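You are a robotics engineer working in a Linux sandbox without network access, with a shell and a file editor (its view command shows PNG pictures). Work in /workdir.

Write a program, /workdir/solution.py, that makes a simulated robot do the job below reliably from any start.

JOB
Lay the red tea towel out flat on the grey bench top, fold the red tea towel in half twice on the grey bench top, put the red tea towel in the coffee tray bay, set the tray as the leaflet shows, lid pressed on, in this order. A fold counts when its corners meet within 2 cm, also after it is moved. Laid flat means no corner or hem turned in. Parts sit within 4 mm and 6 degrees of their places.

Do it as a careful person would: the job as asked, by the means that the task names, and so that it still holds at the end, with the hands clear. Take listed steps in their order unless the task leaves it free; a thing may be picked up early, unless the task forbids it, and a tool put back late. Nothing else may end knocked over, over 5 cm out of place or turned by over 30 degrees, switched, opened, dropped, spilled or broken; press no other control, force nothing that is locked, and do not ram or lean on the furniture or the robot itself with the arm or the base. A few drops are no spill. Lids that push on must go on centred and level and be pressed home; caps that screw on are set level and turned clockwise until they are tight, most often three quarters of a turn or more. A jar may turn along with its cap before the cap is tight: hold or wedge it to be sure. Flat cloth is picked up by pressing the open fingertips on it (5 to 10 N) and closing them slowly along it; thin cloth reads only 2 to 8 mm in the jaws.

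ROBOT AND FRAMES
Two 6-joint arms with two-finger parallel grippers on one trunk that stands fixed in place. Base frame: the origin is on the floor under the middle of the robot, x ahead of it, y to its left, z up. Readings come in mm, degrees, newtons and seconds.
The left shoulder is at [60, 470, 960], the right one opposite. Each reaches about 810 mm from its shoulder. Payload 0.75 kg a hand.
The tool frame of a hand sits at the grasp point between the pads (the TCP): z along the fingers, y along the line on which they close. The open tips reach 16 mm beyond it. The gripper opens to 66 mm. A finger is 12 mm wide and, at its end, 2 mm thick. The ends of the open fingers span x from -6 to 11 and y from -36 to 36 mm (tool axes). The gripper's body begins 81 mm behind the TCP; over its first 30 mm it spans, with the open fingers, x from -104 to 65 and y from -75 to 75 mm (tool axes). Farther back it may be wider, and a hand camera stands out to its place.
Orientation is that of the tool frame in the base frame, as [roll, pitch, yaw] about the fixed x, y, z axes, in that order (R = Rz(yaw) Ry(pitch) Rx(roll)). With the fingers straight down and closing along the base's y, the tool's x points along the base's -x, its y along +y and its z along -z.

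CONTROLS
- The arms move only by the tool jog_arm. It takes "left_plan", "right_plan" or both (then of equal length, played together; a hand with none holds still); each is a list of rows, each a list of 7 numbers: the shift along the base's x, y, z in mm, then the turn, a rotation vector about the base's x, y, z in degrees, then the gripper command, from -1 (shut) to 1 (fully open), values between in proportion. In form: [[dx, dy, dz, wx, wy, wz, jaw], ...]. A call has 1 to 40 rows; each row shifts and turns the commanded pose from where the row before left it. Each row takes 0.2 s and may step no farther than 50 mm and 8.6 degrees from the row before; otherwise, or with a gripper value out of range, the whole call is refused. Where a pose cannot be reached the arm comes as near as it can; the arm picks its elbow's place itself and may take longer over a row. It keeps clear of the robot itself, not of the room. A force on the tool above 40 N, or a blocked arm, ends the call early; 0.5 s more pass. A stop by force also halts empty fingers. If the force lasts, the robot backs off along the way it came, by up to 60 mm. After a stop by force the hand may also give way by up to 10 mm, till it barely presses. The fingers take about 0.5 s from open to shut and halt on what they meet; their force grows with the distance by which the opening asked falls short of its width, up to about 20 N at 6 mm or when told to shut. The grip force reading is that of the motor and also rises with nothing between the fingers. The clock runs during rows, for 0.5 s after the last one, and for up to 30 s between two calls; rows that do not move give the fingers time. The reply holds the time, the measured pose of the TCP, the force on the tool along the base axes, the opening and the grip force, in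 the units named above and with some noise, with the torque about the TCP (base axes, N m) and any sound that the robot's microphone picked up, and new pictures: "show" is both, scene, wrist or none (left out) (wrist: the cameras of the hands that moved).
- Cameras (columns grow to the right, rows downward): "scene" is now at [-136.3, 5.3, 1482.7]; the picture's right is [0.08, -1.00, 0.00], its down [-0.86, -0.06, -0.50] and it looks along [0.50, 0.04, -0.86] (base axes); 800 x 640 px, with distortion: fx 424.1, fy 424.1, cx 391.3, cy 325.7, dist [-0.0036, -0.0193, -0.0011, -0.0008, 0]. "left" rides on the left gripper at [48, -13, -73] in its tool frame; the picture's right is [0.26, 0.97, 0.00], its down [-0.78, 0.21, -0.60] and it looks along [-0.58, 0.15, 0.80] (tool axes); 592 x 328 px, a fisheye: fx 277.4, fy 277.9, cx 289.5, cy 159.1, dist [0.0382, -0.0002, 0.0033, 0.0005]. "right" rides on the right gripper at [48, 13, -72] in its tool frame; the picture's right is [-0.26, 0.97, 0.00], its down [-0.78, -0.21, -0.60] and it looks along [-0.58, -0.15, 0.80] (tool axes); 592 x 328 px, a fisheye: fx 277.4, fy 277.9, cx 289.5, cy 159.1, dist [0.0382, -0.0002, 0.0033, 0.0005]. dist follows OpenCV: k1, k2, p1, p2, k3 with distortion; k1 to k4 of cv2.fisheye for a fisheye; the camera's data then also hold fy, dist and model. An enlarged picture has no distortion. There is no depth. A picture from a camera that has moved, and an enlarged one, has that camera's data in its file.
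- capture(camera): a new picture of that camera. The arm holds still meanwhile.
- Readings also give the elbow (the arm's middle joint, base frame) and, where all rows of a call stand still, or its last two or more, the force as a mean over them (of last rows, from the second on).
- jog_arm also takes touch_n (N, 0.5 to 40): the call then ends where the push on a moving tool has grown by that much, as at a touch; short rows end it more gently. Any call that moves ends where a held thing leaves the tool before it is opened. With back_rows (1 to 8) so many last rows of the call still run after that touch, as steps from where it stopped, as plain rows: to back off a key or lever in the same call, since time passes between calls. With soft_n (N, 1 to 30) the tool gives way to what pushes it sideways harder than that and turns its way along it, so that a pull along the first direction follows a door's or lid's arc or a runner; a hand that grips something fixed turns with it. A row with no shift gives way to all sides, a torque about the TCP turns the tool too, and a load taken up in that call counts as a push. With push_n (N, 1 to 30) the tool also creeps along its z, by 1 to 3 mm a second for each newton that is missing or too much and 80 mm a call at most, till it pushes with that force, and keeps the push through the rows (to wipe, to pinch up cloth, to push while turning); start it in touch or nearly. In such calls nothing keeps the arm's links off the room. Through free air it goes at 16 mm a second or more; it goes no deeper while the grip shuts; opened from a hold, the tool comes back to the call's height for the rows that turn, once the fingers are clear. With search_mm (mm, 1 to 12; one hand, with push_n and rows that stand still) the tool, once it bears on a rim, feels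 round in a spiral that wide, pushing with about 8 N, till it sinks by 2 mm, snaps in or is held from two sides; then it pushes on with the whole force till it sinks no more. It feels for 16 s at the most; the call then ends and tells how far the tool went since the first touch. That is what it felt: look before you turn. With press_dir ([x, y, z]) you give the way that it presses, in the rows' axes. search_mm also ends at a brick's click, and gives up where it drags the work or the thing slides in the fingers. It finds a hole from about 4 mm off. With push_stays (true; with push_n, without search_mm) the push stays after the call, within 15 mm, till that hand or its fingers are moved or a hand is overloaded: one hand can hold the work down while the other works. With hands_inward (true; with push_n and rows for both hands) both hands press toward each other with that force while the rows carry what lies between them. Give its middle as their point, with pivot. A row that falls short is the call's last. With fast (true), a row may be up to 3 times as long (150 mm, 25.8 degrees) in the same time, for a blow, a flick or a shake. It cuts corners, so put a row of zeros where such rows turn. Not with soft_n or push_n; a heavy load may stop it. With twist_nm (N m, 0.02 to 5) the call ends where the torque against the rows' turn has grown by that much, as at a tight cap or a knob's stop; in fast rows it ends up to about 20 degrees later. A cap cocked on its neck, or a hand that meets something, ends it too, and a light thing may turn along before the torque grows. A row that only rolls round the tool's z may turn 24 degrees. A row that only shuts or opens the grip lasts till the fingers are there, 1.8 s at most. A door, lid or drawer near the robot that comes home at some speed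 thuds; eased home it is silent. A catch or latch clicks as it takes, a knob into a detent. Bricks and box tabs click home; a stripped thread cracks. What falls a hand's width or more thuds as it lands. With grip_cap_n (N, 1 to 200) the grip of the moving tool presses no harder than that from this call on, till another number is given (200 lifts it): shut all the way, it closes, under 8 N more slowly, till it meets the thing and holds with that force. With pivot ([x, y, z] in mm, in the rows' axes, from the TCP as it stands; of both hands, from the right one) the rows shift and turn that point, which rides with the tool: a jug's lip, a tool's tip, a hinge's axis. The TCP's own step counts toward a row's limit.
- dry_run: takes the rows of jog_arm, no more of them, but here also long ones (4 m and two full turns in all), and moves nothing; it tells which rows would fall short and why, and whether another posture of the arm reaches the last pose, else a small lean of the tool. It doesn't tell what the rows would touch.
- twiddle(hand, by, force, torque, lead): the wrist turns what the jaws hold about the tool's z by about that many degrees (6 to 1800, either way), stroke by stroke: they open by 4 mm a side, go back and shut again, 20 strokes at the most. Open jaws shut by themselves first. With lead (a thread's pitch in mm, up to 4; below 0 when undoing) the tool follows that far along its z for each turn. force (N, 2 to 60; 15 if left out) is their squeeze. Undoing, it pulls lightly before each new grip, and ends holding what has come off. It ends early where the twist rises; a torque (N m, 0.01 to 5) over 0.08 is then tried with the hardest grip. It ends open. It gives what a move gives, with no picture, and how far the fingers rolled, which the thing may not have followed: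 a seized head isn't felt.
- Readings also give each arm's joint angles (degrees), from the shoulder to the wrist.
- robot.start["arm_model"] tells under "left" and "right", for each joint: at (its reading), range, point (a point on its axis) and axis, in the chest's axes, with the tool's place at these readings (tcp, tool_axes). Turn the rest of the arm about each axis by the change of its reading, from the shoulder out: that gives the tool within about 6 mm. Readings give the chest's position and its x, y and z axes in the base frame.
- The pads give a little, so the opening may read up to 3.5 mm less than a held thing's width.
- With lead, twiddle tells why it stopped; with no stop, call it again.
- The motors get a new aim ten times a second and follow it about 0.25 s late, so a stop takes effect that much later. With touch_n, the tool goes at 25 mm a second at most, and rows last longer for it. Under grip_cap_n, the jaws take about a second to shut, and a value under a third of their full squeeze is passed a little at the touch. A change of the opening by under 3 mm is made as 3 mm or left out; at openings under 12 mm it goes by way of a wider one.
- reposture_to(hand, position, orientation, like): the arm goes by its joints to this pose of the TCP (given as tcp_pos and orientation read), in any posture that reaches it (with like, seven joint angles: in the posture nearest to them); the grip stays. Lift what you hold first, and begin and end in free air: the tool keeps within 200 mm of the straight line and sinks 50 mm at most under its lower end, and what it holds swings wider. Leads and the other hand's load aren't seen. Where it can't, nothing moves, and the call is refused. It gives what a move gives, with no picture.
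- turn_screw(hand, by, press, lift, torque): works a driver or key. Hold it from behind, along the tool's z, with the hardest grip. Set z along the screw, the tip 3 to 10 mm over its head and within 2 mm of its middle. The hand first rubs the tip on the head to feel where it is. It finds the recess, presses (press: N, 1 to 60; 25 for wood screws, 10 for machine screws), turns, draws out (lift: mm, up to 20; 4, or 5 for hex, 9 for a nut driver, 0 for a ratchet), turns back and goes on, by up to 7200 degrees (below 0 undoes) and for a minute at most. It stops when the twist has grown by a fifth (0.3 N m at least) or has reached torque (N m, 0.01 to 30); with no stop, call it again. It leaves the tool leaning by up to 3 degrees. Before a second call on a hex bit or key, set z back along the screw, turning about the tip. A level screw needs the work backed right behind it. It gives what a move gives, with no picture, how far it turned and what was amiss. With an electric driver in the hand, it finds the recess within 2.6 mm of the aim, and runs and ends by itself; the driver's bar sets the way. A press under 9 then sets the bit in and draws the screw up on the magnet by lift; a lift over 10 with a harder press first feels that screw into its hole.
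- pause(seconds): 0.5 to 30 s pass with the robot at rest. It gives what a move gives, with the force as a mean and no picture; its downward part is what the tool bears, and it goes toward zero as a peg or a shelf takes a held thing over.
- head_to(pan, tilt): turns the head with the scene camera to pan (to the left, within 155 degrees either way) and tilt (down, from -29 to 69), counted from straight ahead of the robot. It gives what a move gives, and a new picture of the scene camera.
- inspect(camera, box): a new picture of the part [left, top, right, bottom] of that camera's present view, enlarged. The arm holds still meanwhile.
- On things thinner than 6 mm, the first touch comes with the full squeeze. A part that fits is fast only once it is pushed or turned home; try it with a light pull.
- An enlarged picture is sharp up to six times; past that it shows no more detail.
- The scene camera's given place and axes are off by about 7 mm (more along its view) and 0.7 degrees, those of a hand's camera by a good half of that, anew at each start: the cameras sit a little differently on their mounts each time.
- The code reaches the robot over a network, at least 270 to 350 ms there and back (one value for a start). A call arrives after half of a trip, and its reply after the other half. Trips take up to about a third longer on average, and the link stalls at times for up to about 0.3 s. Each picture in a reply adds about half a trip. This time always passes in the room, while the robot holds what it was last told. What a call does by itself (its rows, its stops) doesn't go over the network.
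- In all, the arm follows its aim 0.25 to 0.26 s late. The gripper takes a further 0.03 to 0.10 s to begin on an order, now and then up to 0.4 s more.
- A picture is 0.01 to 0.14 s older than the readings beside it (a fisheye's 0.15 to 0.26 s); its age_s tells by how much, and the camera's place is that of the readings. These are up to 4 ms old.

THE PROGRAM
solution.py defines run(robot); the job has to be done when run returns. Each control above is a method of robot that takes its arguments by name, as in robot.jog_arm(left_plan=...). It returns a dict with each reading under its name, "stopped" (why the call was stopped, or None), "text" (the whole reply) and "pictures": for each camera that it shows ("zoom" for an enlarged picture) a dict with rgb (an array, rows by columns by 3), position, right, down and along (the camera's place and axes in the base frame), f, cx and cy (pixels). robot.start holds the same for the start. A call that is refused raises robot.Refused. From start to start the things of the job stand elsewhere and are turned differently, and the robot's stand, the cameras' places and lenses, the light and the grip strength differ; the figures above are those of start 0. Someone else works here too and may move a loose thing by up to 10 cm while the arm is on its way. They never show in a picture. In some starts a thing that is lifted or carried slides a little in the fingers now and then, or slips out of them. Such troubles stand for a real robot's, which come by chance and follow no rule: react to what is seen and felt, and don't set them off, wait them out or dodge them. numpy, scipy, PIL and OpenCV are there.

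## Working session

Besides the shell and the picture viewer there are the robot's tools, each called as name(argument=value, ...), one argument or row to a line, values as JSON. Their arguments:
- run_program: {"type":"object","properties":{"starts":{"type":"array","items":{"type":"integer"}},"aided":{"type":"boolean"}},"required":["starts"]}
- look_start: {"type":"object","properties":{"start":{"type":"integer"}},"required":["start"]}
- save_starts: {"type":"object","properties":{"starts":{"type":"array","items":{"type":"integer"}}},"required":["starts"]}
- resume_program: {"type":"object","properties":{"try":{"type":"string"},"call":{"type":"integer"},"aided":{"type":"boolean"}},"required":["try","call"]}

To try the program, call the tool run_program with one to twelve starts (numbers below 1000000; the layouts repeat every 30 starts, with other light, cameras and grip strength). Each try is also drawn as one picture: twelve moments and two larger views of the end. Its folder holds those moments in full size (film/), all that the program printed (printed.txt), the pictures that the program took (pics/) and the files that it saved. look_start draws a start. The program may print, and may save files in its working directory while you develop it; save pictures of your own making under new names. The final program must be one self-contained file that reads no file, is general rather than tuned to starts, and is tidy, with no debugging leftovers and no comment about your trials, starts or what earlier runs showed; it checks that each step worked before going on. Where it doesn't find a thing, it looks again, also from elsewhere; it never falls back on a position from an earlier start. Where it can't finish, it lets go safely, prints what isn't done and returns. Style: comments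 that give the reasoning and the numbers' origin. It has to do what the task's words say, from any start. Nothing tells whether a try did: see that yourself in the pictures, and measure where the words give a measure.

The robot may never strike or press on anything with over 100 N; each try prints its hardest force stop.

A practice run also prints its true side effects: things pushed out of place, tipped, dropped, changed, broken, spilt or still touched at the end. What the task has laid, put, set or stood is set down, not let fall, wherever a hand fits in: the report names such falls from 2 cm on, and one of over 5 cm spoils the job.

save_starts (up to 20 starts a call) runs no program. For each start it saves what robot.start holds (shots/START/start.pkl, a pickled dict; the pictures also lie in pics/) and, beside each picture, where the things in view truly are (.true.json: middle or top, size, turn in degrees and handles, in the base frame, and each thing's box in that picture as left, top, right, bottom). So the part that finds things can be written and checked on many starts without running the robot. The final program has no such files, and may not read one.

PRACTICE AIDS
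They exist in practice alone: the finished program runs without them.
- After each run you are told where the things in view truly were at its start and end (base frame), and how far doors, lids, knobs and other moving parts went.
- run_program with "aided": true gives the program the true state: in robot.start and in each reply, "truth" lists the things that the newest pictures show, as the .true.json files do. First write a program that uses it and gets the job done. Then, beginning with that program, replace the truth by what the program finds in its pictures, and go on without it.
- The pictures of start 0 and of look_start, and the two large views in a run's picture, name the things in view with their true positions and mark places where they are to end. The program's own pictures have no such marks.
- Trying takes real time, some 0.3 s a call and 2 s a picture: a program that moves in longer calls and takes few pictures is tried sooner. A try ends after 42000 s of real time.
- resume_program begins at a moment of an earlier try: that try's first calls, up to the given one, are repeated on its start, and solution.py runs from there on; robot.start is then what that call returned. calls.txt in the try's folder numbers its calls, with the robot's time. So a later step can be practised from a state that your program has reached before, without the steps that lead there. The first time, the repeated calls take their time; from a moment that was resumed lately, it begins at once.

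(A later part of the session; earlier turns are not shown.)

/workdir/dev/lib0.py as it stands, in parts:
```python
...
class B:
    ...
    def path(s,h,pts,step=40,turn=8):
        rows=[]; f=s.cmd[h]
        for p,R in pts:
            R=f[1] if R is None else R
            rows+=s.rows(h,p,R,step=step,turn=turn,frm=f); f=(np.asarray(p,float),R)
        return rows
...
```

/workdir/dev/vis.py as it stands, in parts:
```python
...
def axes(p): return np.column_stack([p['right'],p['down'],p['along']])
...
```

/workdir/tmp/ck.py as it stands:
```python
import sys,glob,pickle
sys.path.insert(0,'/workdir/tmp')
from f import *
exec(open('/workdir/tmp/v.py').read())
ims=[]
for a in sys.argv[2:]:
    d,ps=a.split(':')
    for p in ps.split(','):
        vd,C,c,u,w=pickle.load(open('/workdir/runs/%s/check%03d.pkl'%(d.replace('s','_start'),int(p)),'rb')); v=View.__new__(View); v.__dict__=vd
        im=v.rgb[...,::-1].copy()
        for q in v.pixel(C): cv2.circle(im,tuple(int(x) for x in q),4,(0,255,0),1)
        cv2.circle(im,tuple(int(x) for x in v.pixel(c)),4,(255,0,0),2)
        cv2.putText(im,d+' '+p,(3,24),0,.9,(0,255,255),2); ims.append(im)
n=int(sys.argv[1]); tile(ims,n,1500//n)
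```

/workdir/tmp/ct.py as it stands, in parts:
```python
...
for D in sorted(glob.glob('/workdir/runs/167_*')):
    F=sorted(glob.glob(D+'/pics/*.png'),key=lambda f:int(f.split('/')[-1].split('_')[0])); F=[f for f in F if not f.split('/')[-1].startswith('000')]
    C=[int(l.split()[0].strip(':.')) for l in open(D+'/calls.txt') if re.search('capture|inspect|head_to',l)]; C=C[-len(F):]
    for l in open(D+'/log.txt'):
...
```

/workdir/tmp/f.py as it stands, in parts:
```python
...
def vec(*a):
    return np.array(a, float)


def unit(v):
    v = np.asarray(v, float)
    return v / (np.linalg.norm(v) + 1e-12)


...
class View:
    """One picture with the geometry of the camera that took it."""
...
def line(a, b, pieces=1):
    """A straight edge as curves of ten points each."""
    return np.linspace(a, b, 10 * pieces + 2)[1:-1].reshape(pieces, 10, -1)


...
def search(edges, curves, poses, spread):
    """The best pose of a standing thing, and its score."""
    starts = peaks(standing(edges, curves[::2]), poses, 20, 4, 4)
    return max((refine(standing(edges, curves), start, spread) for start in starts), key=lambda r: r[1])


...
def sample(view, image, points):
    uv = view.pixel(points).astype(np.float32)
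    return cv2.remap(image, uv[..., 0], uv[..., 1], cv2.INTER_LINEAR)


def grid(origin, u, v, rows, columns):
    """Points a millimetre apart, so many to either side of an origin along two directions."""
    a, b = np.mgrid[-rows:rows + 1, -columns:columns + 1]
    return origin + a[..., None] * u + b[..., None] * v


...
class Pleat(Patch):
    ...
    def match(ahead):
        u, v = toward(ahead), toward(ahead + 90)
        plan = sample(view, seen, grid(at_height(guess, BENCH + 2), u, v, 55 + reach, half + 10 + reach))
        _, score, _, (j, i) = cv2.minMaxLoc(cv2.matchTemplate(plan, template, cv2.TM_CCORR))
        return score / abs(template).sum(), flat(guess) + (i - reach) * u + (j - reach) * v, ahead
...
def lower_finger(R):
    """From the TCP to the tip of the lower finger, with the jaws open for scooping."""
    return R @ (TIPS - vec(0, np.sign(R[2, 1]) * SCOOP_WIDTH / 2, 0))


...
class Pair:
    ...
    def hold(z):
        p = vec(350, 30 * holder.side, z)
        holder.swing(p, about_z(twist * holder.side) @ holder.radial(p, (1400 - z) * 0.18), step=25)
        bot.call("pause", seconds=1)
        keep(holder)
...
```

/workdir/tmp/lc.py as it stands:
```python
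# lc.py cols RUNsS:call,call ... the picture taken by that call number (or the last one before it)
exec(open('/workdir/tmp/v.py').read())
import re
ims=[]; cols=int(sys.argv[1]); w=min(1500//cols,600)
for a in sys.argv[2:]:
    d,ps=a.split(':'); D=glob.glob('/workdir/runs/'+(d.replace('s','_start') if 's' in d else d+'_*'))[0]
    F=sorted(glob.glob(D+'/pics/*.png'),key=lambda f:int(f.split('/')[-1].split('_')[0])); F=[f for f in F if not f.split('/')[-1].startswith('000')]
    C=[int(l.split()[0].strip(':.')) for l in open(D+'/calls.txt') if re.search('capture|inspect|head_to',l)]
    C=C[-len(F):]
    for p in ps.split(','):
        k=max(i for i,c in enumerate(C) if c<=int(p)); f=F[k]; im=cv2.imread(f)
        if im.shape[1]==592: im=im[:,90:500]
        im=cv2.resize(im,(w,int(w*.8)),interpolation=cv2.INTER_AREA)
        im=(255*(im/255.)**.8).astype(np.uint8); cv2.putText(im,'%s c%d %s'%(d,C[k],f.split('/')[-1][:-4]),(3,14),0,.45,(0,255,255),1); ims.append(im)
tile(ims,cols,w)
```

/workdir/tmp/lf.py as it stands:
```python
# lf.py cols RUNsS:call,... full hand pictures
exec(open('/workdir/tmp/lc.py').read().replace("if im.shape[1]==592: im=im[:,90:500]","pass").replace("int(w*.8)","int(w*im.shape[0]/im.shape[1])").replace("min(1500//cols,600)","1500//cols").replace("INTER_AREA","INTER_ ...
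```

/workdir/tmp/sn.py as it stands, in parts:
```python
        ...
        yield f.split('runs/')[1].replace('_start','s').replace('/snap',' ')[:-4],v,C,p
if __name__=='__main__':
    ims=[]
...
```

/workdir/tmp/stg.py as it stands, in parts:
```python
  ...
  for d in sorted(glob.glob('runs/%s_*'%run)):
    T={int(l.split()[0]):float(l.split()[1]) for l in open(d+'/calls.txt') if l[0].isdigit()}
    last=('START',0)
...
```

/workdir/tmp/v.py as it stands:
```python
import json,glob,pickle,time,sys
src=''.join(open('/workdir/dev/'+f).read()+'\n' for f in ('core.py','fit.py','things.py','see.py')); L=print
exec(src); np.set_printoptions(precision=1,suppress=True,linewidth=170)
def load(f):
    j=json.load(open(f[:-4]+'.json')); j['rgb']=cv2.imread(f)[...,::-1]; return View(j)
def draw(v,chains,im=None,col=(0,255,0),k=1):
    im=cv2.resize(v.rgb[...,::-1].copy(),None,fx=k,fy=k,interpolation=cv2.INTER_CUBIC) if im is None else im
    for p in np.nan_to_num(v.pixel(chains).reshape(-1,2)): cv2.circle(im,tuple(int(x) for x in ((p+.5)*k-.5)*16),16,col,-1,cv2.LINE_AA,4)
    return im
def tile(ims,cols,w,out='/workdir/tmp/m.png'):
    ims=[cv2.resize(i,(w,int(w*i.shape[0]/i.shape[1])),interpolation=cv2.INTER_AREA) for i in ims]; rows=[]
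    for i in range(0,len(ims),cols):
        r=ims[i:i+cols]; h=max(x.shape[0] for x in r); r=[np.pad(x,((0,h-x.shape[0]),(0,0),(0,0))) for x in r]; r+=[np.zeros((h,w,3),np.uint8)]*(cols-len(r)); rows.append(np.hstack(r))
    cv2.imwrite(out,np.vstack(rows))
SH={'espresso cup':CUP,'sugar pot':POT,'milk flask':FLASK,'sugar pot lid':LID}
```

View /workdir/tmp/m.png

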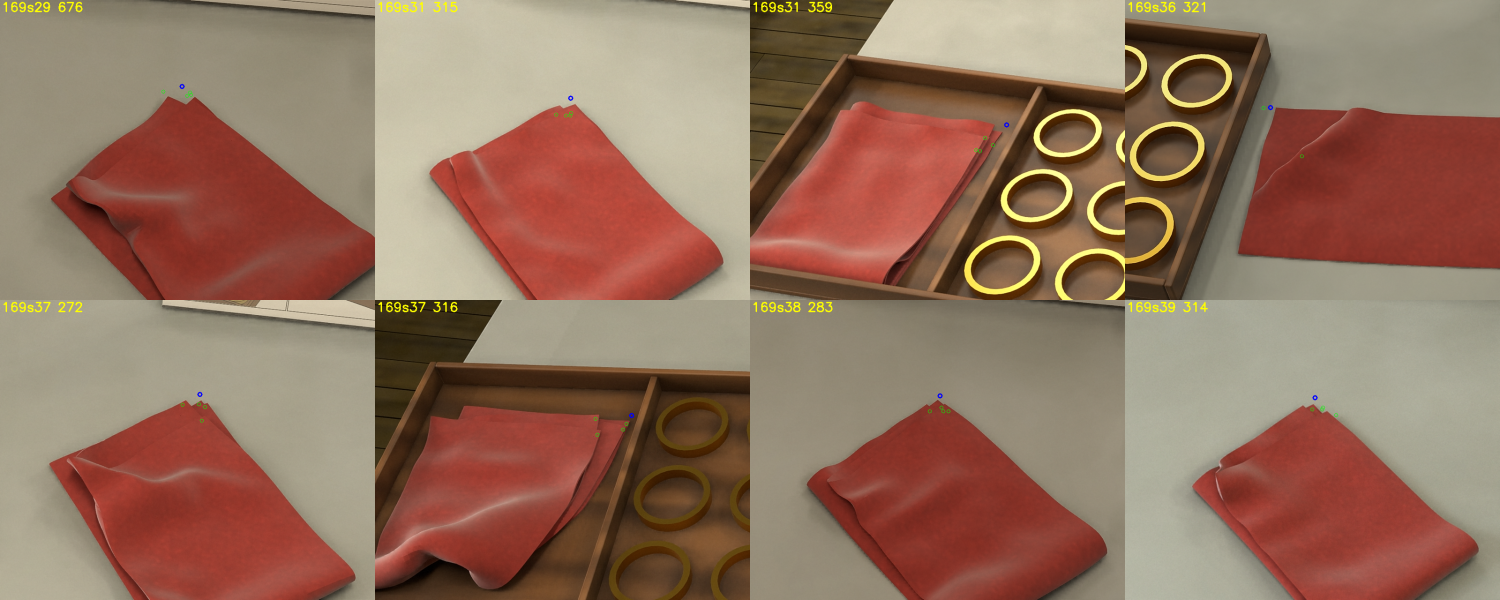

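```bash
cd /workdir; cat > tmp/l2.py <<'E'
import sys,glob,re,numpy as np
np.set_printoptions(precision=1,suppress=True,linewidth=170)
X=[]
for run in sys.argv[1:]:
  for D in sorted(glob.glob('/workdir/runs/%s_*'%run)):
    for l in open(D+'/log.txt'):
        q=lambda: np.array([[float(x) for x in m] for m in re.findall(r'(-?\d+),(-?\d+),(-?\d+)',l)])
        P=lambda: np.array([[float(x) for x in m.split()] for m in re.findall(r'\(([^)]*)\)',l)])
        if 'HOLD r' in l: hold=re.sub(r'.* w | f \d+','',l.strip())
        if 'DRAGGED' in l:
            C=q(); m=C.mean(0); k={(int(c[0]>m[0]),int(c[1]>m[1])):i for i,c in enumerate(C)}; o=[k.get(x,0) for x in ((1,1),(0,1),(0,0),(1,0))]
        if 'FOLD1' in l:
            C=q()[o]; u=C[0]-C[3]; u=u[:2]/np.linalg.norm(u[:2]); M=np.array([u,[-u[1],u[0]]]); a=np.r_[M@(C[1]-C[0])[:2],M@(C[2]-C[3])[:2]]
        if re.match(r'\d+ +UV',l): pre=P()[o]; pre[:,:2]-=pre[0,:2].copy()
        if 'FOLD2' in l:
            C=P()[o]; C[:,:2]-=C[0,:2].copy(); f=lambda c:'(%3d %3d %2d)'%tuple(c)
            print(D[-11:].replace('_start','s').strip('/'),l.split()[0],'a_r %3d %3d'%tuple(a[2:]),'pre N',f(pre[2]),'F-N',f(pre[3]-pre[2]),'post N',f(C[2]),'F-N',f(C[3]-C[2]),hold)
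E
python3 tmp/l2.py 167 168 169
```

```text
167s12 315 a_r  -9   6 pre N (-49  16 60) F-N (  0  -1 -10) post N ( 11  17  1) F-N (-16  -3  5) 2.5 (-10 -1 35) (-5 3 45)
167s14 299 a_r  -9   7 pre N (-48  19 49) F-N (  2  -9 -10) post N (  1  16  6) F-N (-14  -6  0) 2.4 (-14 1 24) (-2 2 29)
167s15 311 a_r   3   0 pre N (-37  22 45) F-N ( -4   6  4) post N (  5  17  4) F-N (  1   4  2) 2.6 (-2 1 24) (6 -0 25)
167s16 483 a_r  -3   1 pre N (-52  24 51) F-N (  2   0 -7) post N ( 22  20  4) F-N (-13   5  2) 2.3 (2 -2 23) (4 0 30)
167s3 290 a_r  -2   4 pre N (-32   9 51) F-N ( -5  -5  1) post N ( 21   9  2) F-N ( -4  -9  4) 2.5 (0 -2 32) (-3 -3 31)
167s4 286 a_r  -7   0 pre N (-41  17 52) F-N (  1   5 -10) post N ( 22  14  1) F-N (-13   4  6) 2.2 (-3 -2 25) (-4 2 36)
167s4 597 a_r   1   7 pre N (-44  21 47) F-N (  2  -8 -31) post N ( 20  23  4) F-N (-19  -8 18) 3.5 (-1 -2 34) (-22 -11 5)
167s5 399 a_r   1   6 pre N (-42  22 51) F-N (  0   1 -7) post N ( 17  24  3) F-N (-14  -3  2) 2.3 (3 -1 23) (4 2 28)
167s5 757 a_r   1   2 pre N (-40  20 57) F-N ( -2 -10 -7) post N ( 20  14  4) F-N (-14 -10  1) 2.3 (1 -3 29) (14 1 30)
167s6 445 a_r -11   2 pre N (-48  10 62) F-N ( -1   4 -12) post N (  9  11  3) F-N (-16   2  6) 2.5 (-5 -0 31) (-2 3 42)
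167s7 574 a_r  -2   4 pre N (-39  17 54) F-N ( -2  -8 -10) post N ( 11  20  1) F-N (-16 -10  5) 2.5 (-12 3 29) (3 5 35)
167s9 301 a_r   0   6 pre N (-45  19 55) F-N ( -2  -8 -7) post N ( 14  23  3) F-N (-13  -5  3) 2.5 (1 6 34) (-9 3 33)
168s19 360 a_r  -8  10 pre N (-54  -6 55) F-N ( -2  -3 -8) post N (  1  -3  2) F-N (-13  -1  5) 2.5 (-11 1 31) (-0 5 37)
168s20 419 a_r   2 -17 pre N (-64  -9 53) F-N ( -2  14 -3) post N ( -7  -2  7) F-N ( -8  12  4) 2.6 (10 1 26) (0 5 35)
168s21 351 a_r  -4  12 pre N (-57   1 51) F-N (  3 -11 -6) post N ( 11   4  5) F-N (-15 -11  1) 2.3 (5 -2 30) (-7 -2 29)
168s22 275 a_r  -4  12 pre N (-56  -6 47) F-N (  1  -5 -5) post N (  9  -3  2) F-N (-17  -3  5) 2.4 (-2 -3 22) (3 0 25)
168s23 433 a_r   1   0 pre N (-51  11 61) F-N ( -1  -5 -3) post N (  7   6  3) F-N ( -8   5  4) 2.5 (7 0 34) (13 4 34)
168s24 418 a_r  10   2 pre N (-46  -6 39) F-N ( -3  -1  3) post N ( -3  -8  2) F-N (-65   8 17) 2.7 (-6 0 18) (-4 -1 23)
168s25 283 a_r  -2   1 pre N (-57  -6 52) F-N ( -1  -1 -5) post N (  3 -10  4) F-N (-12   6  2) 2.5 (-12 1 33) (-11 4 37)
169s29 675 a_r  -5  -2 pre N (-44  15 53) F-N ( -1 -14 -8) post N ( 18  13  7) F-N (-18  -9  4) 2.6 (1 -1 34) (-13 -3 31)
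169s31 314 a_r   0  -1 pre N (-52  -2 49) F-N (  0   6 -2) post N ( -2  -4  4) F-N ( -4   5  3) 2.3 (0 2 28) (-6 4 32)
169s34 470 a_r   3  -1 pre N (-48  -8 52) F-N (  6   1 -23) post N ( 12  -6  3) F-N (-24  12  6) 2.1 (-17 -2 16) (-5 2 37)
169s36 381 a_r   2   0 pre N (-52  -7 50) F-N ( -1   0 -3) post N (  3  -6  3) F-N (-13  -6  0) 2.5 (-10 2 31) (-10 1 31)
169s37 271 a_r -14  10 pre N (-48  11 57) F-N ( -3 -10 -15) post N (  2  15  7) F-N (-21  -4  0) 2.6 (7 6 34) (-9 2 26)
169s38 282 a_r   0   0 pre N (-43  -7 48) F-N (  0   0 -3) post N (  3   0  5) F-N ( -8  -1  2) 2.5 (-3 -0 28) (-5 -1 25)
169s39 313 a_r  -4   0 pre N (-49  30 63) F-N ( -2 -22 -5) post N (  3  11  4) F-N (-19 -12  2) 2.5 (27 10 27) (4 6 34)
```

```bash
cd /workdir; for s in 35:432 30:492; do d=runs/169_start${s%:*}; grep -v "torque grew" $d/log.txt | grep -B17 "^${s#*:} FOLD1" | sed -E 's/ +/ /g' | cut -c1-130 | grep -v aim; done; python3 tmp/lc.py 5 169s35:398,400,403,409,427 169s30:446,448,451,457,487 && echo ok
```

```text
 sides short [-8.1 5.1 4.5 -0.3] blunt [2.9 3.2 2.3 0.2] ang [91. 90. 99. 97.] area 1.006 4
344 DRAGGED t=671 631,199,1 606,-190,1 374,-189,1 370,202,1 top 21 open 0.85
 l shift [0. 0.] level 0.9 z 743
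 HOLD l a0 d47 w 2.9 f 4
377 trace r [-8. -1.] floor 742 entry 140 off 12 end 36 34: 40,24 40,19 28,42 w 1.7
397 trace l [-5.9 19. ] floor 745 entry 300 off 2 end 23 32: 40,24 40,25 40,26 22,25 w 1.7
 HOLD l a20 d24 w 1.7 f 29 (5 -3 37)
 HOLD r a15 d24 w 1.6 f 29 (-15 -1 28)
402 HELD 1
 end 0.76 [479. -3.] 0 guess off [-1. -3.]
418 roll l81:163 r80:167 l75:161 r74:166 l70:160 r68:165 l64:160 r62:160 l57:152 r56:148
 lowB 141 147
 piece [405.8 4.5] 88 403 x 151 fill 0.961
 beyond 7 -3
432 FOLD1 t=816 494,203,1 485,-190,1 417,-184,5 414,207,5 top 16 open 0.52 GAP 68.0 80.0
 sides short [-2.9 1.4 -6.4 -6.1] blunt [0.8 1.5 3.4 2.7] ang [93. 94. 89. 83.] area 1.011 4
390 DRAGGED t=761 337,-82,4 336,310,1 632,314,2 633,-76,6 top 6 open 1.00
 l shift [0. 0.] level -2.8 z 745
 HOLD l a0 d47 w 1.8 f 33
423 trace r [-27. -18.1] floor 738 entry 140 off -4 end 28 14: 40,38 34,34 32,18 30,22 25,23 w 1.8
443 trace l [-28.1 31.9] floor 743 entry 300 off 26 end 23 38: 40,20 40,22 40,21 28,22 w 1.4
 HOLD l a24 d24 w 1.8 f 33 (15 6 36)
 HOLD r a19 d24 w 1.4 f 33 (6 4 22)
448 HELD 1
 end 0.78 [514. 139.7] 0 guess off [34. 18.]
478 roll l80:151 r77:161 r79:160 r74:159 r69:159 r62:159 r56:159 r51:159 r44:159 r39:159 r33:159 r26:157 r21:153
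 lowB 132 143
 piece [443.8 157.6] 84 405 x 149 fill 0.901
 beyond 23 -16
492 FOLD1 t=919 436,-39,13 420,352,10 511,333,2 474,-55,7 top 19 open 0.49 GAP 42.0 93.0
ok
```

View /workdir/tmp/m.png

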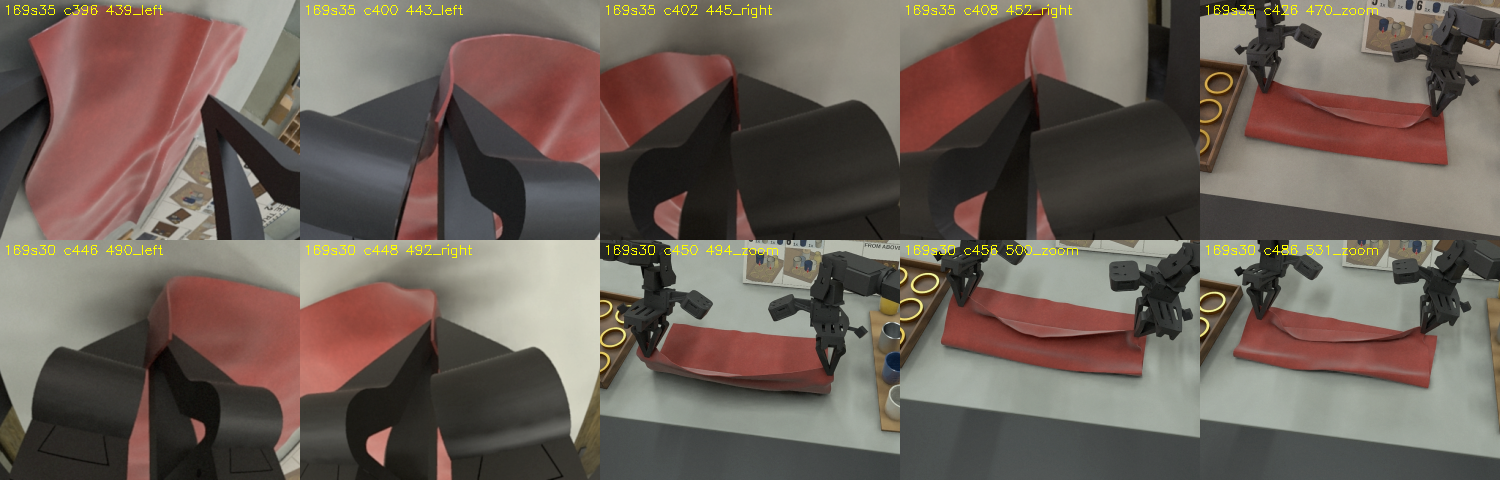

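```bash
cd /workdir; python3 - <<'E'
import glob,re,collections,numpy as np
np.set_printoptions(precision=2,suppress=True,linewidth=170)
n=0
for d in sorted(glob.glob('runs/169_*')):
    for l in open(d+'/log.txt'):
        if 'DRAGGED' in l: dr=re.sub('.*t=\d+ ','',l.strip()); n+=1
        if 'HOLD l a0' in l: pw=l.split()[5]
        m=re.search(r'trace (\w) (\[.*?\]).*entry (\d+).* w ([\d.]+)',l)
        if m and not .3<float(m[4])<10: print(d[-2:],re.sub(' +',' ',l.strip())[:110],'|',pw,dr)
print(n)
X=[]
for d in sorted(glob.glob('runs/16[6789]_*')):
    lies={};hold={}
    for l in open(d+'/log.txt'):
        q=lambda: np.array([[float(x) for x in m] for m in re.findall(r'(-?\d+),(-?\d+),(-?\d+)',l)])
        m=re.search(r'trace (\w).*: (.*) w',l)
        if m: a=[int(x.split(',')[1]) for x in m[2].split()]; lies[m[1]]=(min(a[-1],30) if '169' in d else a[-1],np.mean(a))
        m=re.search(r'HOLD (\w) a(\d+) d24 .*?\((\S+) (\S+) (\S+)\)',l)
        if m: hold[m[1]]=float(m[5])
        if ' roll ' in l: roll={s:[[int(y) for y in x[1:].split(':')] for x in l.split()[2:] if x[0]==s] for s in 'lr'}
        if 'DRAGGED' in l:
            C=q(); m=C.mean(0); k={(int(c[0]>m[0]),int(c[1]>m[1])):i for i,c in enumerate(C)}; o=[k.get(x,0) for x in ((1,1),(0,1),(0,0),(1,0))]
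        if 'FOLD1' in l and len(lies)==2 and '166' not in d:
            C=q()[o]; u=C[0]-C[3]; u=u[:2]/np.linalg.norm(u[:2]); M=np.array([u,[-u[1],u[0]]]); e={'l':(M@(C[1]-C[0])[:2])[1],'r':(M@(C[2]-C[3])[:2])[1]}
            for s,t in ('lr','rl'):
                c=min(roll[s][-1][0]-37,32); c2=min(roll[t][-1][0]-37,32)
                if abs(e[s])<45 and abs(e[t])<45: X.append([e[s],c,c2,*lies[s],hold[s],s=='l'])
X=np.array(X); print(len(X),X.mean(0),X.std(0)); y=X[:,1]-X[:,0]; print('ideal',y.mean(),y.std())
for cols in ([1],[1,2],[3],[4],[5],[1,3],[1,2,3],[1,2,3,4,6]):
    A=np.c_[X[:,cols],np.ones(len(X))]; b=np.linalg.lstsq(A,y,rcond=None)[0]; print(cols,b,(y-A@b).std().round(1))
print(np.c_[X[:,:4],X[:,5],y][np.argsort(X[:,1])].round()[[*range(14),*range(-10,0)]])
E
```

```text
29 203 trace r [-1.2 46. ] floor 743 entry 112 off -4 end 36 26: 40,26 40,32 23,24 w 0.0 | 2.3 603,-145,1 531,169,15 372,277,1 359,-120,1 top 24 open 0.81
29 217 trace r [-25. 57.5] floor 743 entry 102 off -4 end 62 30: 13,24 w 0.0 | 2.3 603,-145,1 531,169,15 372,277,1 359,-120,1 top 24 open 0.81
29 448 trace r [-21.1 28.2] floor 741 entry 131 off -4 end 62 30: 40,0 w 66.0 | 3.4 637,262,9 613,-112,8 373,-126,4 368,250,1 top 32 open 0.87
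32 231 trace r [-28.1 12.9] floor 740 entry 140 off -4 end 62 30: 40,2 w 65.9 | 3.1 616,-203,1 623,177,3 358,183,4 361,-203,1 top 20 open 0.86
32 245 trace r [-37.2 44.8] floor 740 entry 129 off -2 end 62 30: 40,0 w 65.9 | 3.1 616,-203,1 623,177,3 358,183,4 361,-203,1 top 20 open 0.86
35 605 trace r [-1.3 14. ] floor 742 entry 140 off 15 end 36 32: 40,31 40,20 25,0 w 0.0 | 9.7 618,-190,3 580,195,12 367,195,3 379,-196,9 top 21 open 0.81
35 619 trace r [-7.4 18.8] floor 741 entry 140 off 16 end 62 35: 40,0 w 63.7 | 9.7 618,-190,3 580,195,12 367,195,3 379,-196,9 top 21 open 0.81
36 253 trace l [-1.9 15. ] floor 745 entry 300 off 14 end 23 26: 40,35 40,29 40,17 20,29 w 0.0 | 2.8 355,-165,1 363,218,1 653,194,1 602,-181,4 top 33 open 0.88
40 173 trace l [-8.1 -6.8] floor 746 entry 300 off 22 end 12 34: 40,31 40,21 40,27 36,27 22,1 w 0.0 | 2.3 643,196,16 593,-177,1 354,-174,1 357,222,5 top 37 open 0.86
40 195 trace l [-32.2 -9.4] floor 746 entry 300 off 35 end 10 25: 40,41 40,33 40,24 38,28 26,0 w 0.0 | 2.3 643,196,16 593,-177,1 354,-174,1 357,222,5 top 37 open 0.86
40 362 trace l [ 2.9 -6. ] floor 746 entry 300 off 14 end 7 32: 40,26 40,29 40,29 36,25 30,24 25,20 w 0.0 | 10.3 515,202,3 640,-161,8 357,-174,1 355,222,2 top 20 open 0.84
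40 384 trace l [-20. 2.2] floor 746 entry 300 off 35 end 18 32: 40,35 40,29 40,20 30,18 25,22 w 0.0 | 10.3 515,202,3 640,-161,8 357,-174,1 355,222,2 top 20 open 0.84
40 631 trace l [-0. -5.] floor 746 entry 300 off 7 end 14 31: 40,30 40,24 40,23 34,21 28,0 w 0.0 | 10.1 650,206,1 592,-172,21 359,-174,1 356,216,11 top 37 open 0.89
40 653 trace l [-21. -0.9] floor 746 entry 300 off 23 end 18 32: 40,28 40,28 40,33 30,0 28,0 w 0.0 | 10.1 650,206,1 592,-172,21 359,-174,1 356,216,11 top 37 open 0.89
31
68 [ 2.43 18.18 18.18 24.63 26.65 31.76  0.5 ] [ 7.85 10.54 10.54  7.88  6.82  7.35  0.5 ]
ideal 15.748464401382641 10.220535095717464
[1] [0.69 3.16] 7.2
[1, 2] [0.69 0.08 1.71] 7.1
[3] [0.29 8.56] 10.0
[4] [0.3  7.73] 10.0
[5] [ 0.7  -6.63] 8.8
[1, 3] [0.67 0.14 0.07] 7.1
[1, 2, 3] [ 0.67  0.07  0.12 -0.78] 7.0
[1, 2, 3, 4, 6] [ 0.68  0.07  0.17 -0.08  0.52 -0.36] 7.0
[[-41. -14.  30.  30.  39.  27.]
 [ -3. -12.   8.  24.   8.  -9.]
 [-18. -12.  32.  14.  25.   6.]
 [  1.  -1.  32.  17.   9.  -2.]
 [ -3.   0.  11.  24.  30.   3.]
 [  1.   0.  20.  17.  18.  -1.]
 [  4.   6.  20.  27.  36.   2.]
 [  2.   7.   7.  18.  34.   5.]
 [ -3.   7.   7.  30.  25.  10.]
 [  1.   8. -12.  22.  32.   7.]
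 [ 10.  10.  12.  30.  27.  -0.]
 [  6.  11.  11.  22.  35.   5.]
 [  4.  11.  11.  28.  32.   7.]
 [  5.  11.   0.  20.  32.   6.]
 [  7.  30.  30.  28.  39.  23.]
 [  5.  30.  30.  24.  34.  25.]
 [ 15.  30. -14.  30.  34.  15.]
 [  7.  30.  18.  28.  36.  23.]
 [  3.  32.  29.  27.  39.  29.]
 [  7.  32.  -1.   0.  20.  25.]
 [ -1.  32.  12.  30.  30.  33.]
 [ -6.  32.  24.  28.  38.  38.]
 [ -6.  32.  23.  30.  29.  38.]
 [ -9.  32. -12.  24.  40.  41.]]<stdin>:6: SyntaxWarning: invalid escape sequence '\d'
```

```bash
cd /workdir; cat tmp/tq.py; python3 tmp/tq.py 169s40:173,362,631 169s29:203 169s36:253 && echo ok
```

```text
import sys,re,glob,subprocess
args=[]
for a in sys.argv[1:]:
    d,n=a.split(':'); D='/workdir/runs/'+d.replace('s','_start'); l=[l for l in open(D+'/log.txt') if l.startswith(n+' ') and 'trace' in l][0]; k=len(re.findall(r'\d+,\d+',l)); f=int(n)-2*k+(1 if float(l.split()[-1])<30 else 2)
    args.append('%s:%d,%d,%d,%d'%(d,f-8,f-5,f,int(n)))
subprocess.run(['python3','tmp/lf.py','4',*args])Traceback (most recent call last):
  File "/workdir/tmp/tq.py", line 4, in <module>
    d,n=a.split(':'); D='/workdir/runs/'+d.replace('s','_start'); l=[l for l in open(D+'/log.txt') if l.startswith(n+' ') and 'trace' in l][0]; k=len(re.findall(r'\d+,\d+',l)); f=int(n)-2*k+(1 if float(l.split()[-1])<30 else 2)
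                                                                    ~~~~~~~~~~~~~~~~~~~~~~~~~~~~~~~~~~~~~~~~~~~~~~~~~~~~~~~~~~~~~~~~~~~~~~~^^^
IndexError: list index out of range
```

```bash
cd /workdir; python3 tmp/lf.py 4 169s40:164,168,170,172 169s40:351,355,359,361 169s40:622,626,628,630 169s36:246,248,250,252 169s29:193,198,200,202 169s35:595,600,602,604 && echo ok
```

```text
ok
```

View /workdir/tmp/m.png

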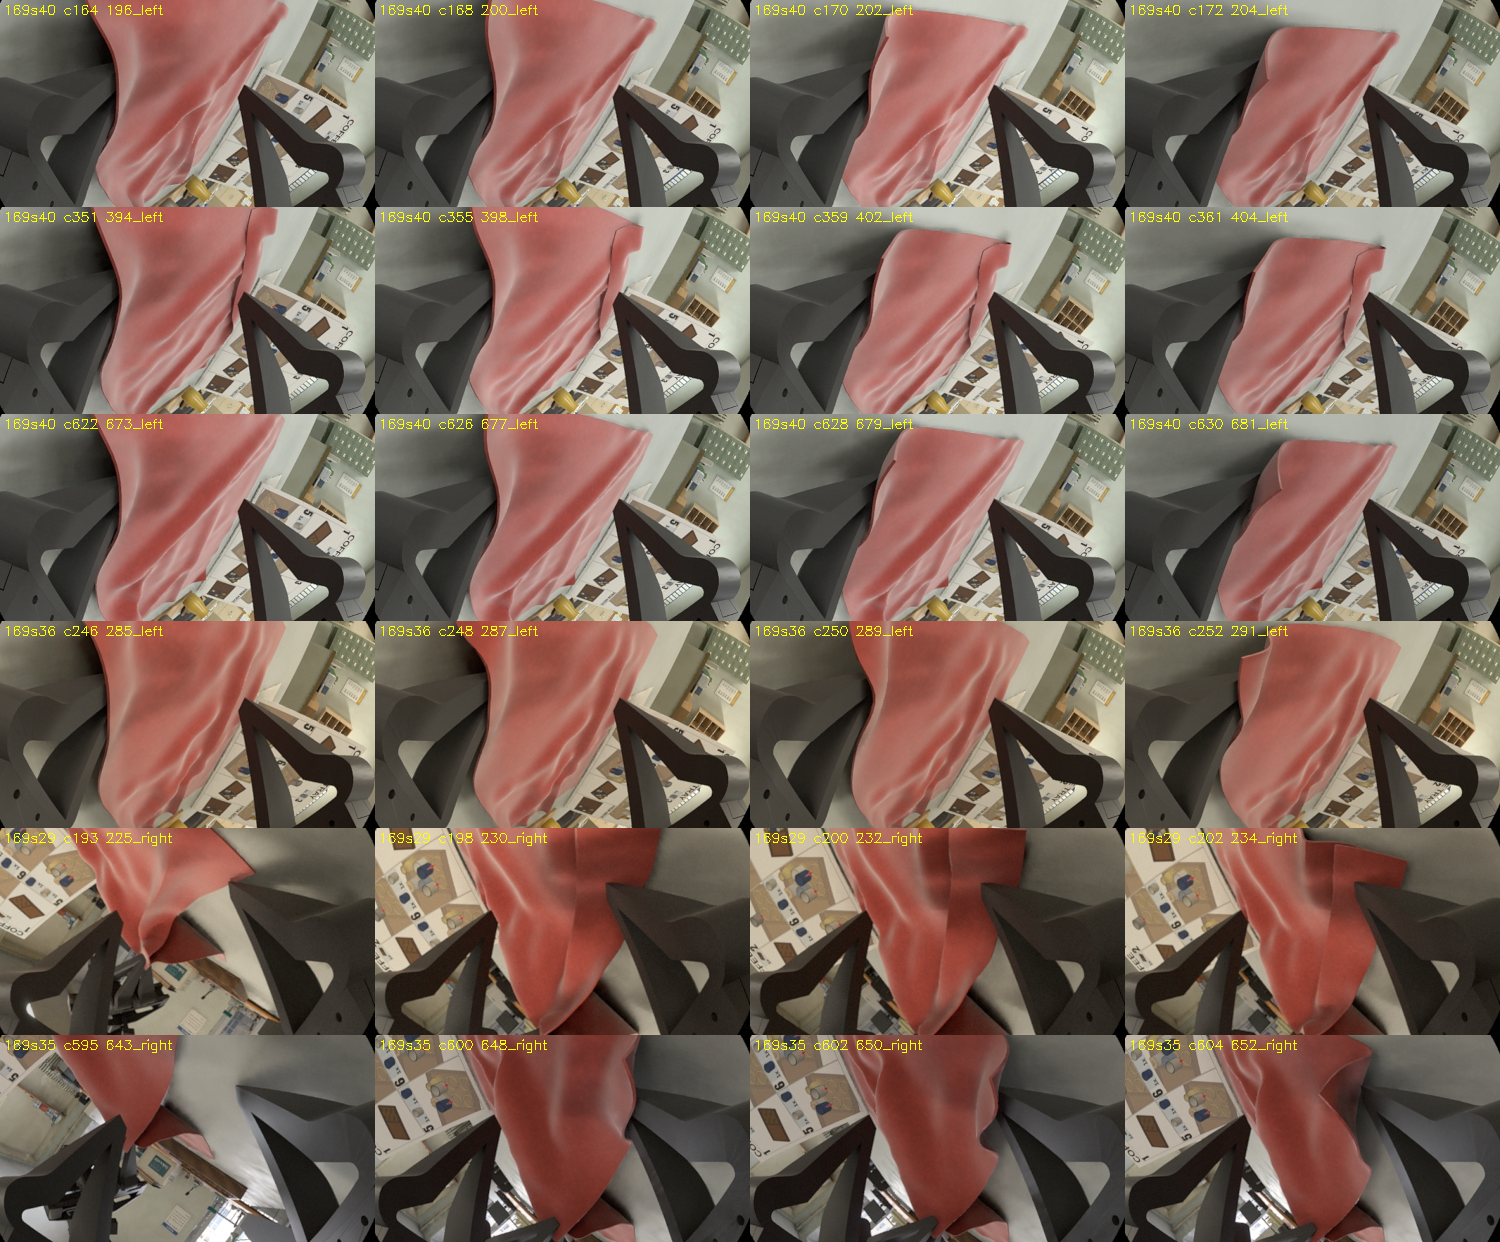

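```bash
cd /workdir; cat > tmp/en.py <<'E'
import sys,re,glob,json
sys.path.insert(0,'/workdir/tmp')
from f import *
exec(open('/workdir/tmp/v.py').read())
def pics(D):
    F=sorted(glob.glob(D+'/pics/*.png'),key=lambda f:int(f.split('/')[-1].split('_')[0])); F=[f for f in F if not f.split('/')[-1].startswith('000')]
    C=[int(l.split()[0]) for l in open(D+'/calls.txt') if re.search('capture|inspect|head_to',l)]; return dict(zip(C[-len(F):],F))
def load(f):
    j=json.load(open(f[:-4]+'.json')); j['rgb']=cv2.imread(f)[...,::-1]; return View(j)
if __name__=='__main__':
  bad=[];good=[]
  for D in sorted(glob.glob('/workdir/runs/16[89]_*')):
    P=pics(D); first=True
    for l in open(D+'/log.txt'):
        if 'DRAGGED' in l: first=True
        m=re.match(r'(\d+) +trace r.*entry (\d+) off (\S+).*: (.*) w ([\d.]+)',l)
        if m and first:
            first=False; k=len(m[4].split()); cs=[c for c in P if c<=int(m[1])]; v=load(P[cs[-k-1]])
            A=np.column_stack([unit([-.26,.97,0]),unit([-.78,-.21,-.6]),unit([-.58,-.15,.8])]); R=v.axes@A.T; p=v.position-R@vec(48,13,-72); tip=p+lower_finger(R)
            im=sample(v,v.rgb,grid(tip+vec(50,45,0),vec(-1,0,0),vec(0,-1,0),60,75))[...,::-1].copy()
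            cv2.line(im,(75,110),(75,110-54-int(m[3])),(0,255,0)); cv2.putText(im,'%s %s %s'%(D[-2:],m[2],m[4].split()[0]),(2,10),0,.35,(0,255,255))
            (good if .3<float(m[5])<10 else bad).append(im)
  print(len(bad),len(good)); bad+=[bad[0]*0]*(-len(bad)%10)
  tile(bad+good[:40],10,150)
E
python3 tmp/en.py
```

```text
8 60
```

View /workdir/tmp/m.png

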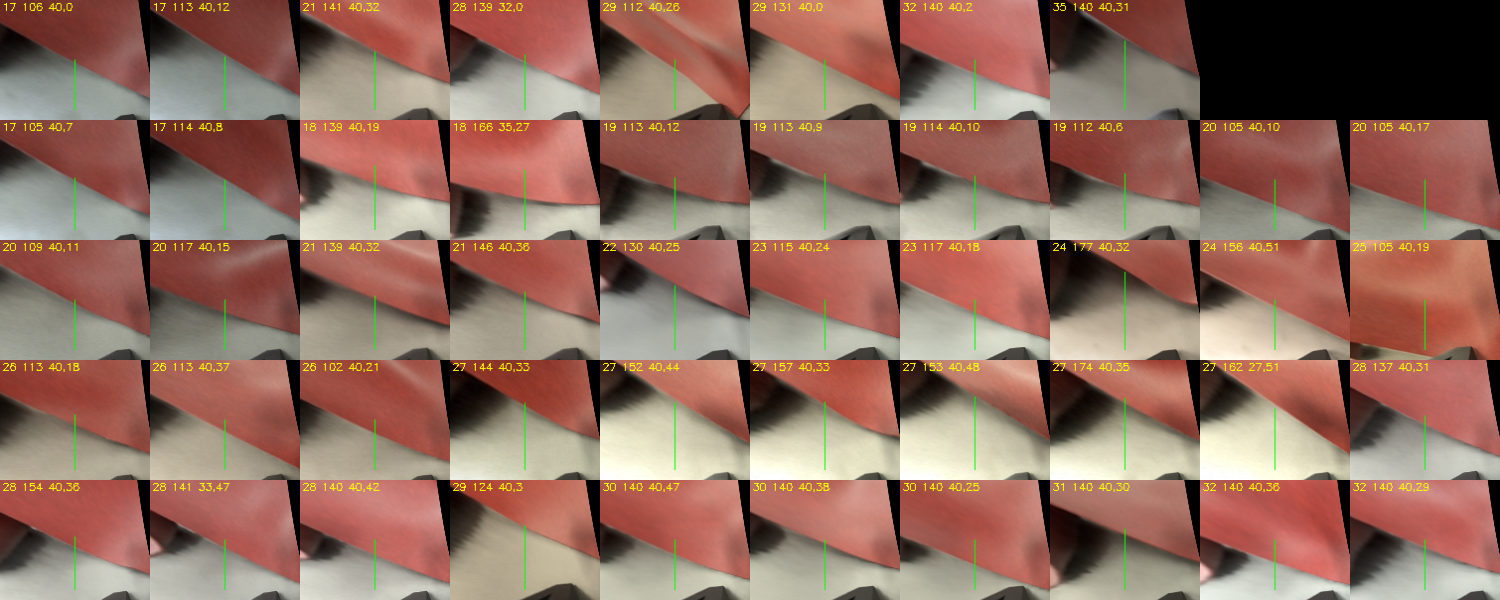

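```bash
cd /workdir; grep -h -A1 BAYED runs/16[3-9]_*/log.txt | sed -E 's/.*top/top/; s/ +/ /g' | grep -v '^--' | paste - - | cut -c1-130; python3 tmp/ck.py 4 169s31:364,369,374,379 169s37:321,326,331,336 169s39:379,384,389,394 && echo ok
```

```text
top 28 open 0.27 GAP 6.0 16.0 26.0 bay [-101. -97.] [117. 77.]	top 28 MAX 26
top 46 open 0.24 GAP 9.0 12.0 44.0 bay [-72. -73.] [103. 83.]	top 46 MAX 44
top 47 open 0.26 GAP 7.0 13.0 23.0 bay [-114. -90.] [86. 68.]	top 47 MAX 23
top 57 open 0.21 GAP 13.0 27.0 84.0 bay [-114. -88.] [93. 72.]	top 57 MAX 84
top 29 open 0.26 GAP 9.0 19.0 20.0 bay [-111. -101.] [112. 76.]	top 29 MAX 20
top 35 open 0.26 GAP 4.0 13.0 28.0 bay [-122. -92.] [93. 86.]	top 35 MAX 28
top 39 open 0.26 GAP 3.0 7.0 15.0 bay [-122. -96.] [100. 77.]	top 39 MAX 15
top 29 open 0.26 GAP 3.0 4.0 13.0 bay [-111. -95.] [98. 74.]	top 29 MAX 13
top 42 open 0.26 GAP 13.0 15.0 92.0 bay [-76. -91.] [117. 52.]	top 42 MAX 92
top 46 open 0.25 GAP 28.0 38.0 bay [-106. -74.] [99. 80.]	top 46 MAX 130
top 46 open 0.23 GAP 4.0 7.0 21.0 bay [-119. -101.] [99. 61.]	571 CHECK 28 18 n12 true 21 5 (21)
top 32 open 0.27 GAP 6.0 10.0 21.0 bay [-103. -85.] [99. 80.]	 ends [105.5 75.4] [ 95.6 -87. ]
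top 32 open 0.28 GAP 3.0 9.0 39.0 bay [-122. -91.] [101. 91.]	 ends [103.8 77.7] [ 82. -87.9]
top 31 open 0.27 GAP 5.0 10.0 19.0 bay [-109. -68.] [96. 80.]	 ends [98.5 75.1] [ 91.8 -80.2]
top 30 open 0.26 GAP 4.0 6.0 10.0 bay [-114. -66.] [84. 85.]	 ends [94.7 89.7] [ 91.9 -69.2]
top 29 open 0.26 GAP 2.0 5.0 12.0 bay [-119. -80.] [86. 90.]	 ends [78.4 79.3] [ 75.7 -74.2]
top 26 open 0.26 GAP 4.0 10.0 18.0 bay [-122. -77.] [81. 86.]	 ends [90.9 76.7] [ 85.4 -81.9]
top 22 open 0.27 GAP 4.0 13.0 66.0 bay [-113. -59.] [86. 93.]	 ends [79.1 80.7] [ 76.4 -71. ]
top 54 open 0.24 GAP 8.0 19.0 27.0 bay [-105. -73.] [93. 74.]	 ends [89.8 81.2] [ 88.3 -85.5]
top 30 open 0.26 GAP 7.0 8.0 17.0 bay [-105. -69.] [111. 95.]	 ends [ 98.9 105.4] [118.1 -51.2]
top 29 open 0.28 GAP 7.0 9.0 36.0 bay [-105. -70.] [111. 95.]	 ends [100.1 93.1] [115.6 -67.8]
top 27 open 0.25 GAP 4.0 10.0 16.0 bay [-108. -65.] [91. 88.]	 ends [95. 97.7] [ 99.2 -63.4]
top 32 open 0.26 GAP 4.0 10.0 22.0 bay [-108. -65.] [91. 88.]	 ends [100.7 96.3] [ 97.9 -65.5]
top 28 open 0.26 GAP 2.0 4.0 23.0 bay [-108. -65.] [91. 88.]	 ends [104.1 82.5] [ 94.4 -75.9]
ok
```

View /workdir/tmp/m.png

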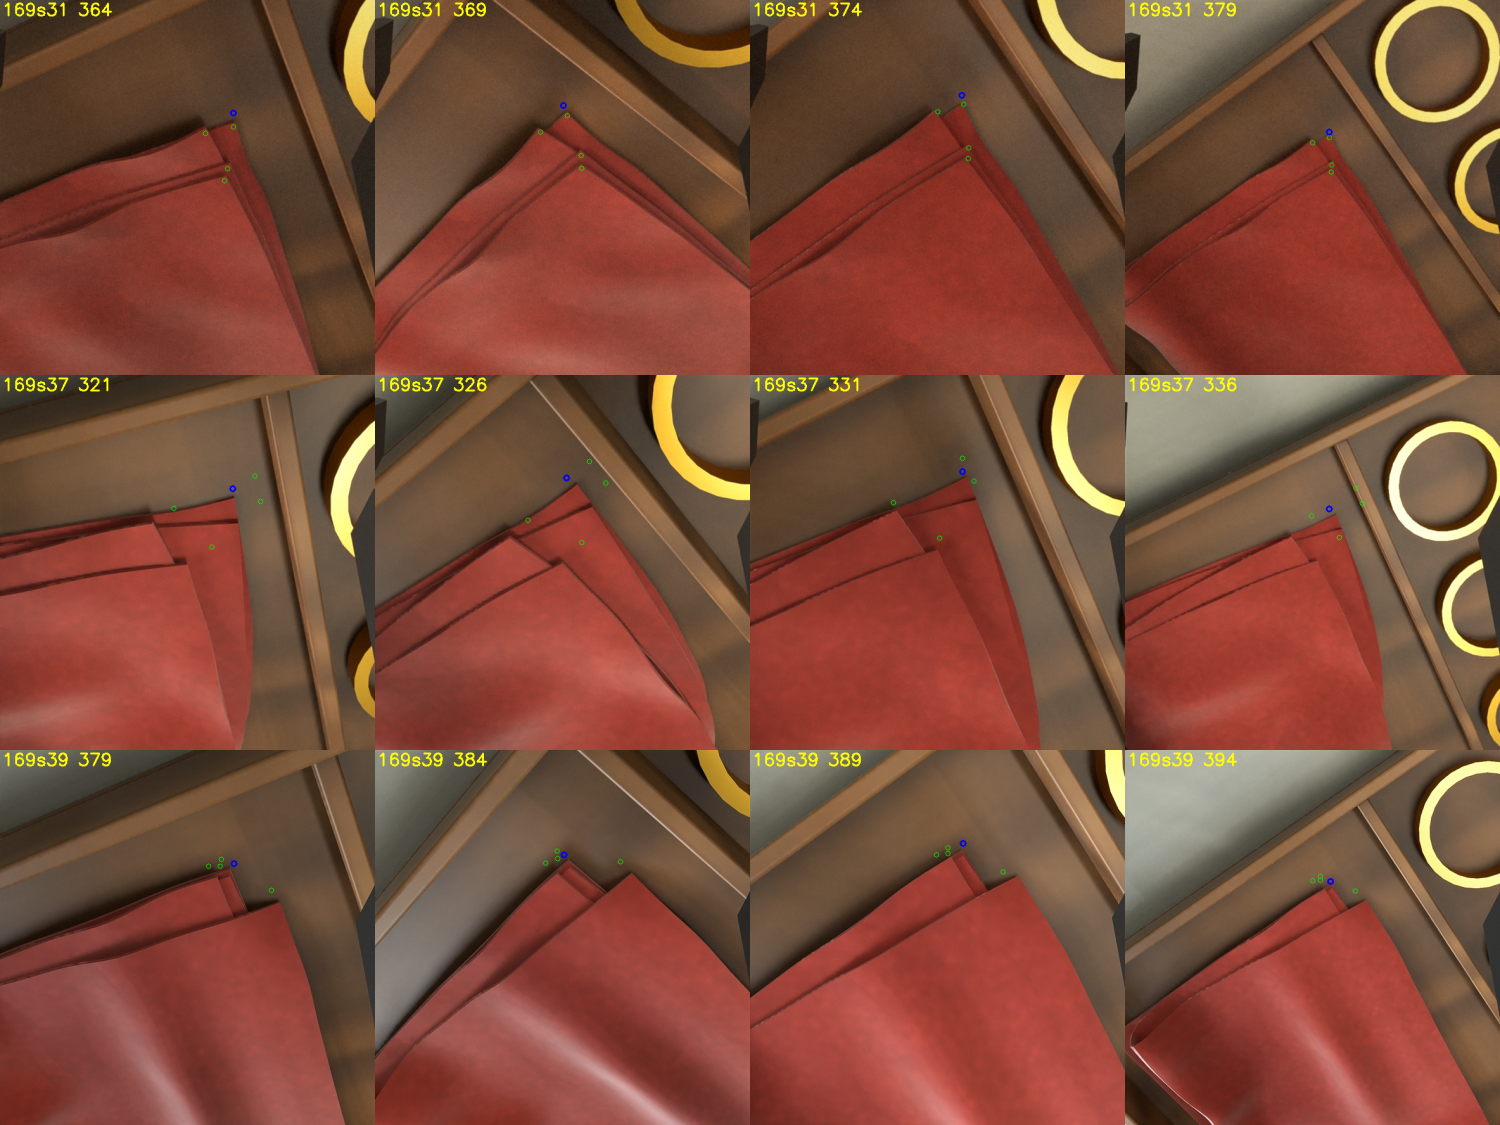

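```bash
cd /workdir; grep -n "BAY\b\|BAY_HALF\|TRAY_RIM\|TRAY_FLOOR" dev/things.py dev/fit.py | head; python3 -c "
import json,glob
j=json.load(open(glob.glob('shots/0/pics/*scene.true.json')[0]))
for x in (j if isinstance(j,list) else j['things']):
    if 'tray' in x['name']: print(x)"
```

```text
dev/things.py:8:TRAY_FLOOR, TRAY_RIM, RING_TOP = 745.5, 770.0, 756.0
dev/things.py:9:RINGS = vec(*[(x, y, TRAY_FLOOR) for x in (77.4, 0, -77.4) for y in (-56, -134)])
dev/things.py:10:BAY, BAY_HALF = vec(0, 84, TRAY_FLOOR), vec(123, 96)
dev/things.py:11:TRAY_WALLS = np.concatenate([box(-128, -185, 128, 185, TRAY_RIM, 3), box(-123, -180, 123, 180, TRAY_RIM, 3),
dev/things.py:13:TRAY_FOOT = np.concatenate([box(-123, -180, 123, 180, TRAY_FLOOR, 3),
dev/things.py:14:                            *[line((-120, y, TRAY_FLOOR), (120, y, TRAY_FLOOR), 2) for y in (-12, -18)]])
dev/things.py:103:        tops = np.column_stack([spots, np.full(len(spots), TRAY_FLOOR + shape.height)])
{'name': 'coffee tray bay', 'top': [445.0, 133.0, 745.0], 'size': [186.0, 240.0], 'yaw': -90.0}
{'name': 'coffee tray', 'centre': [445.0, 50.0, 755.0], 'size': [370.0, 256.0, 30.0], 'yaw': -90.0, 'tilt': 0, 'foot_top_z': [740.0, 770.0], 'box': [294, 211, 479, 322]}
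```

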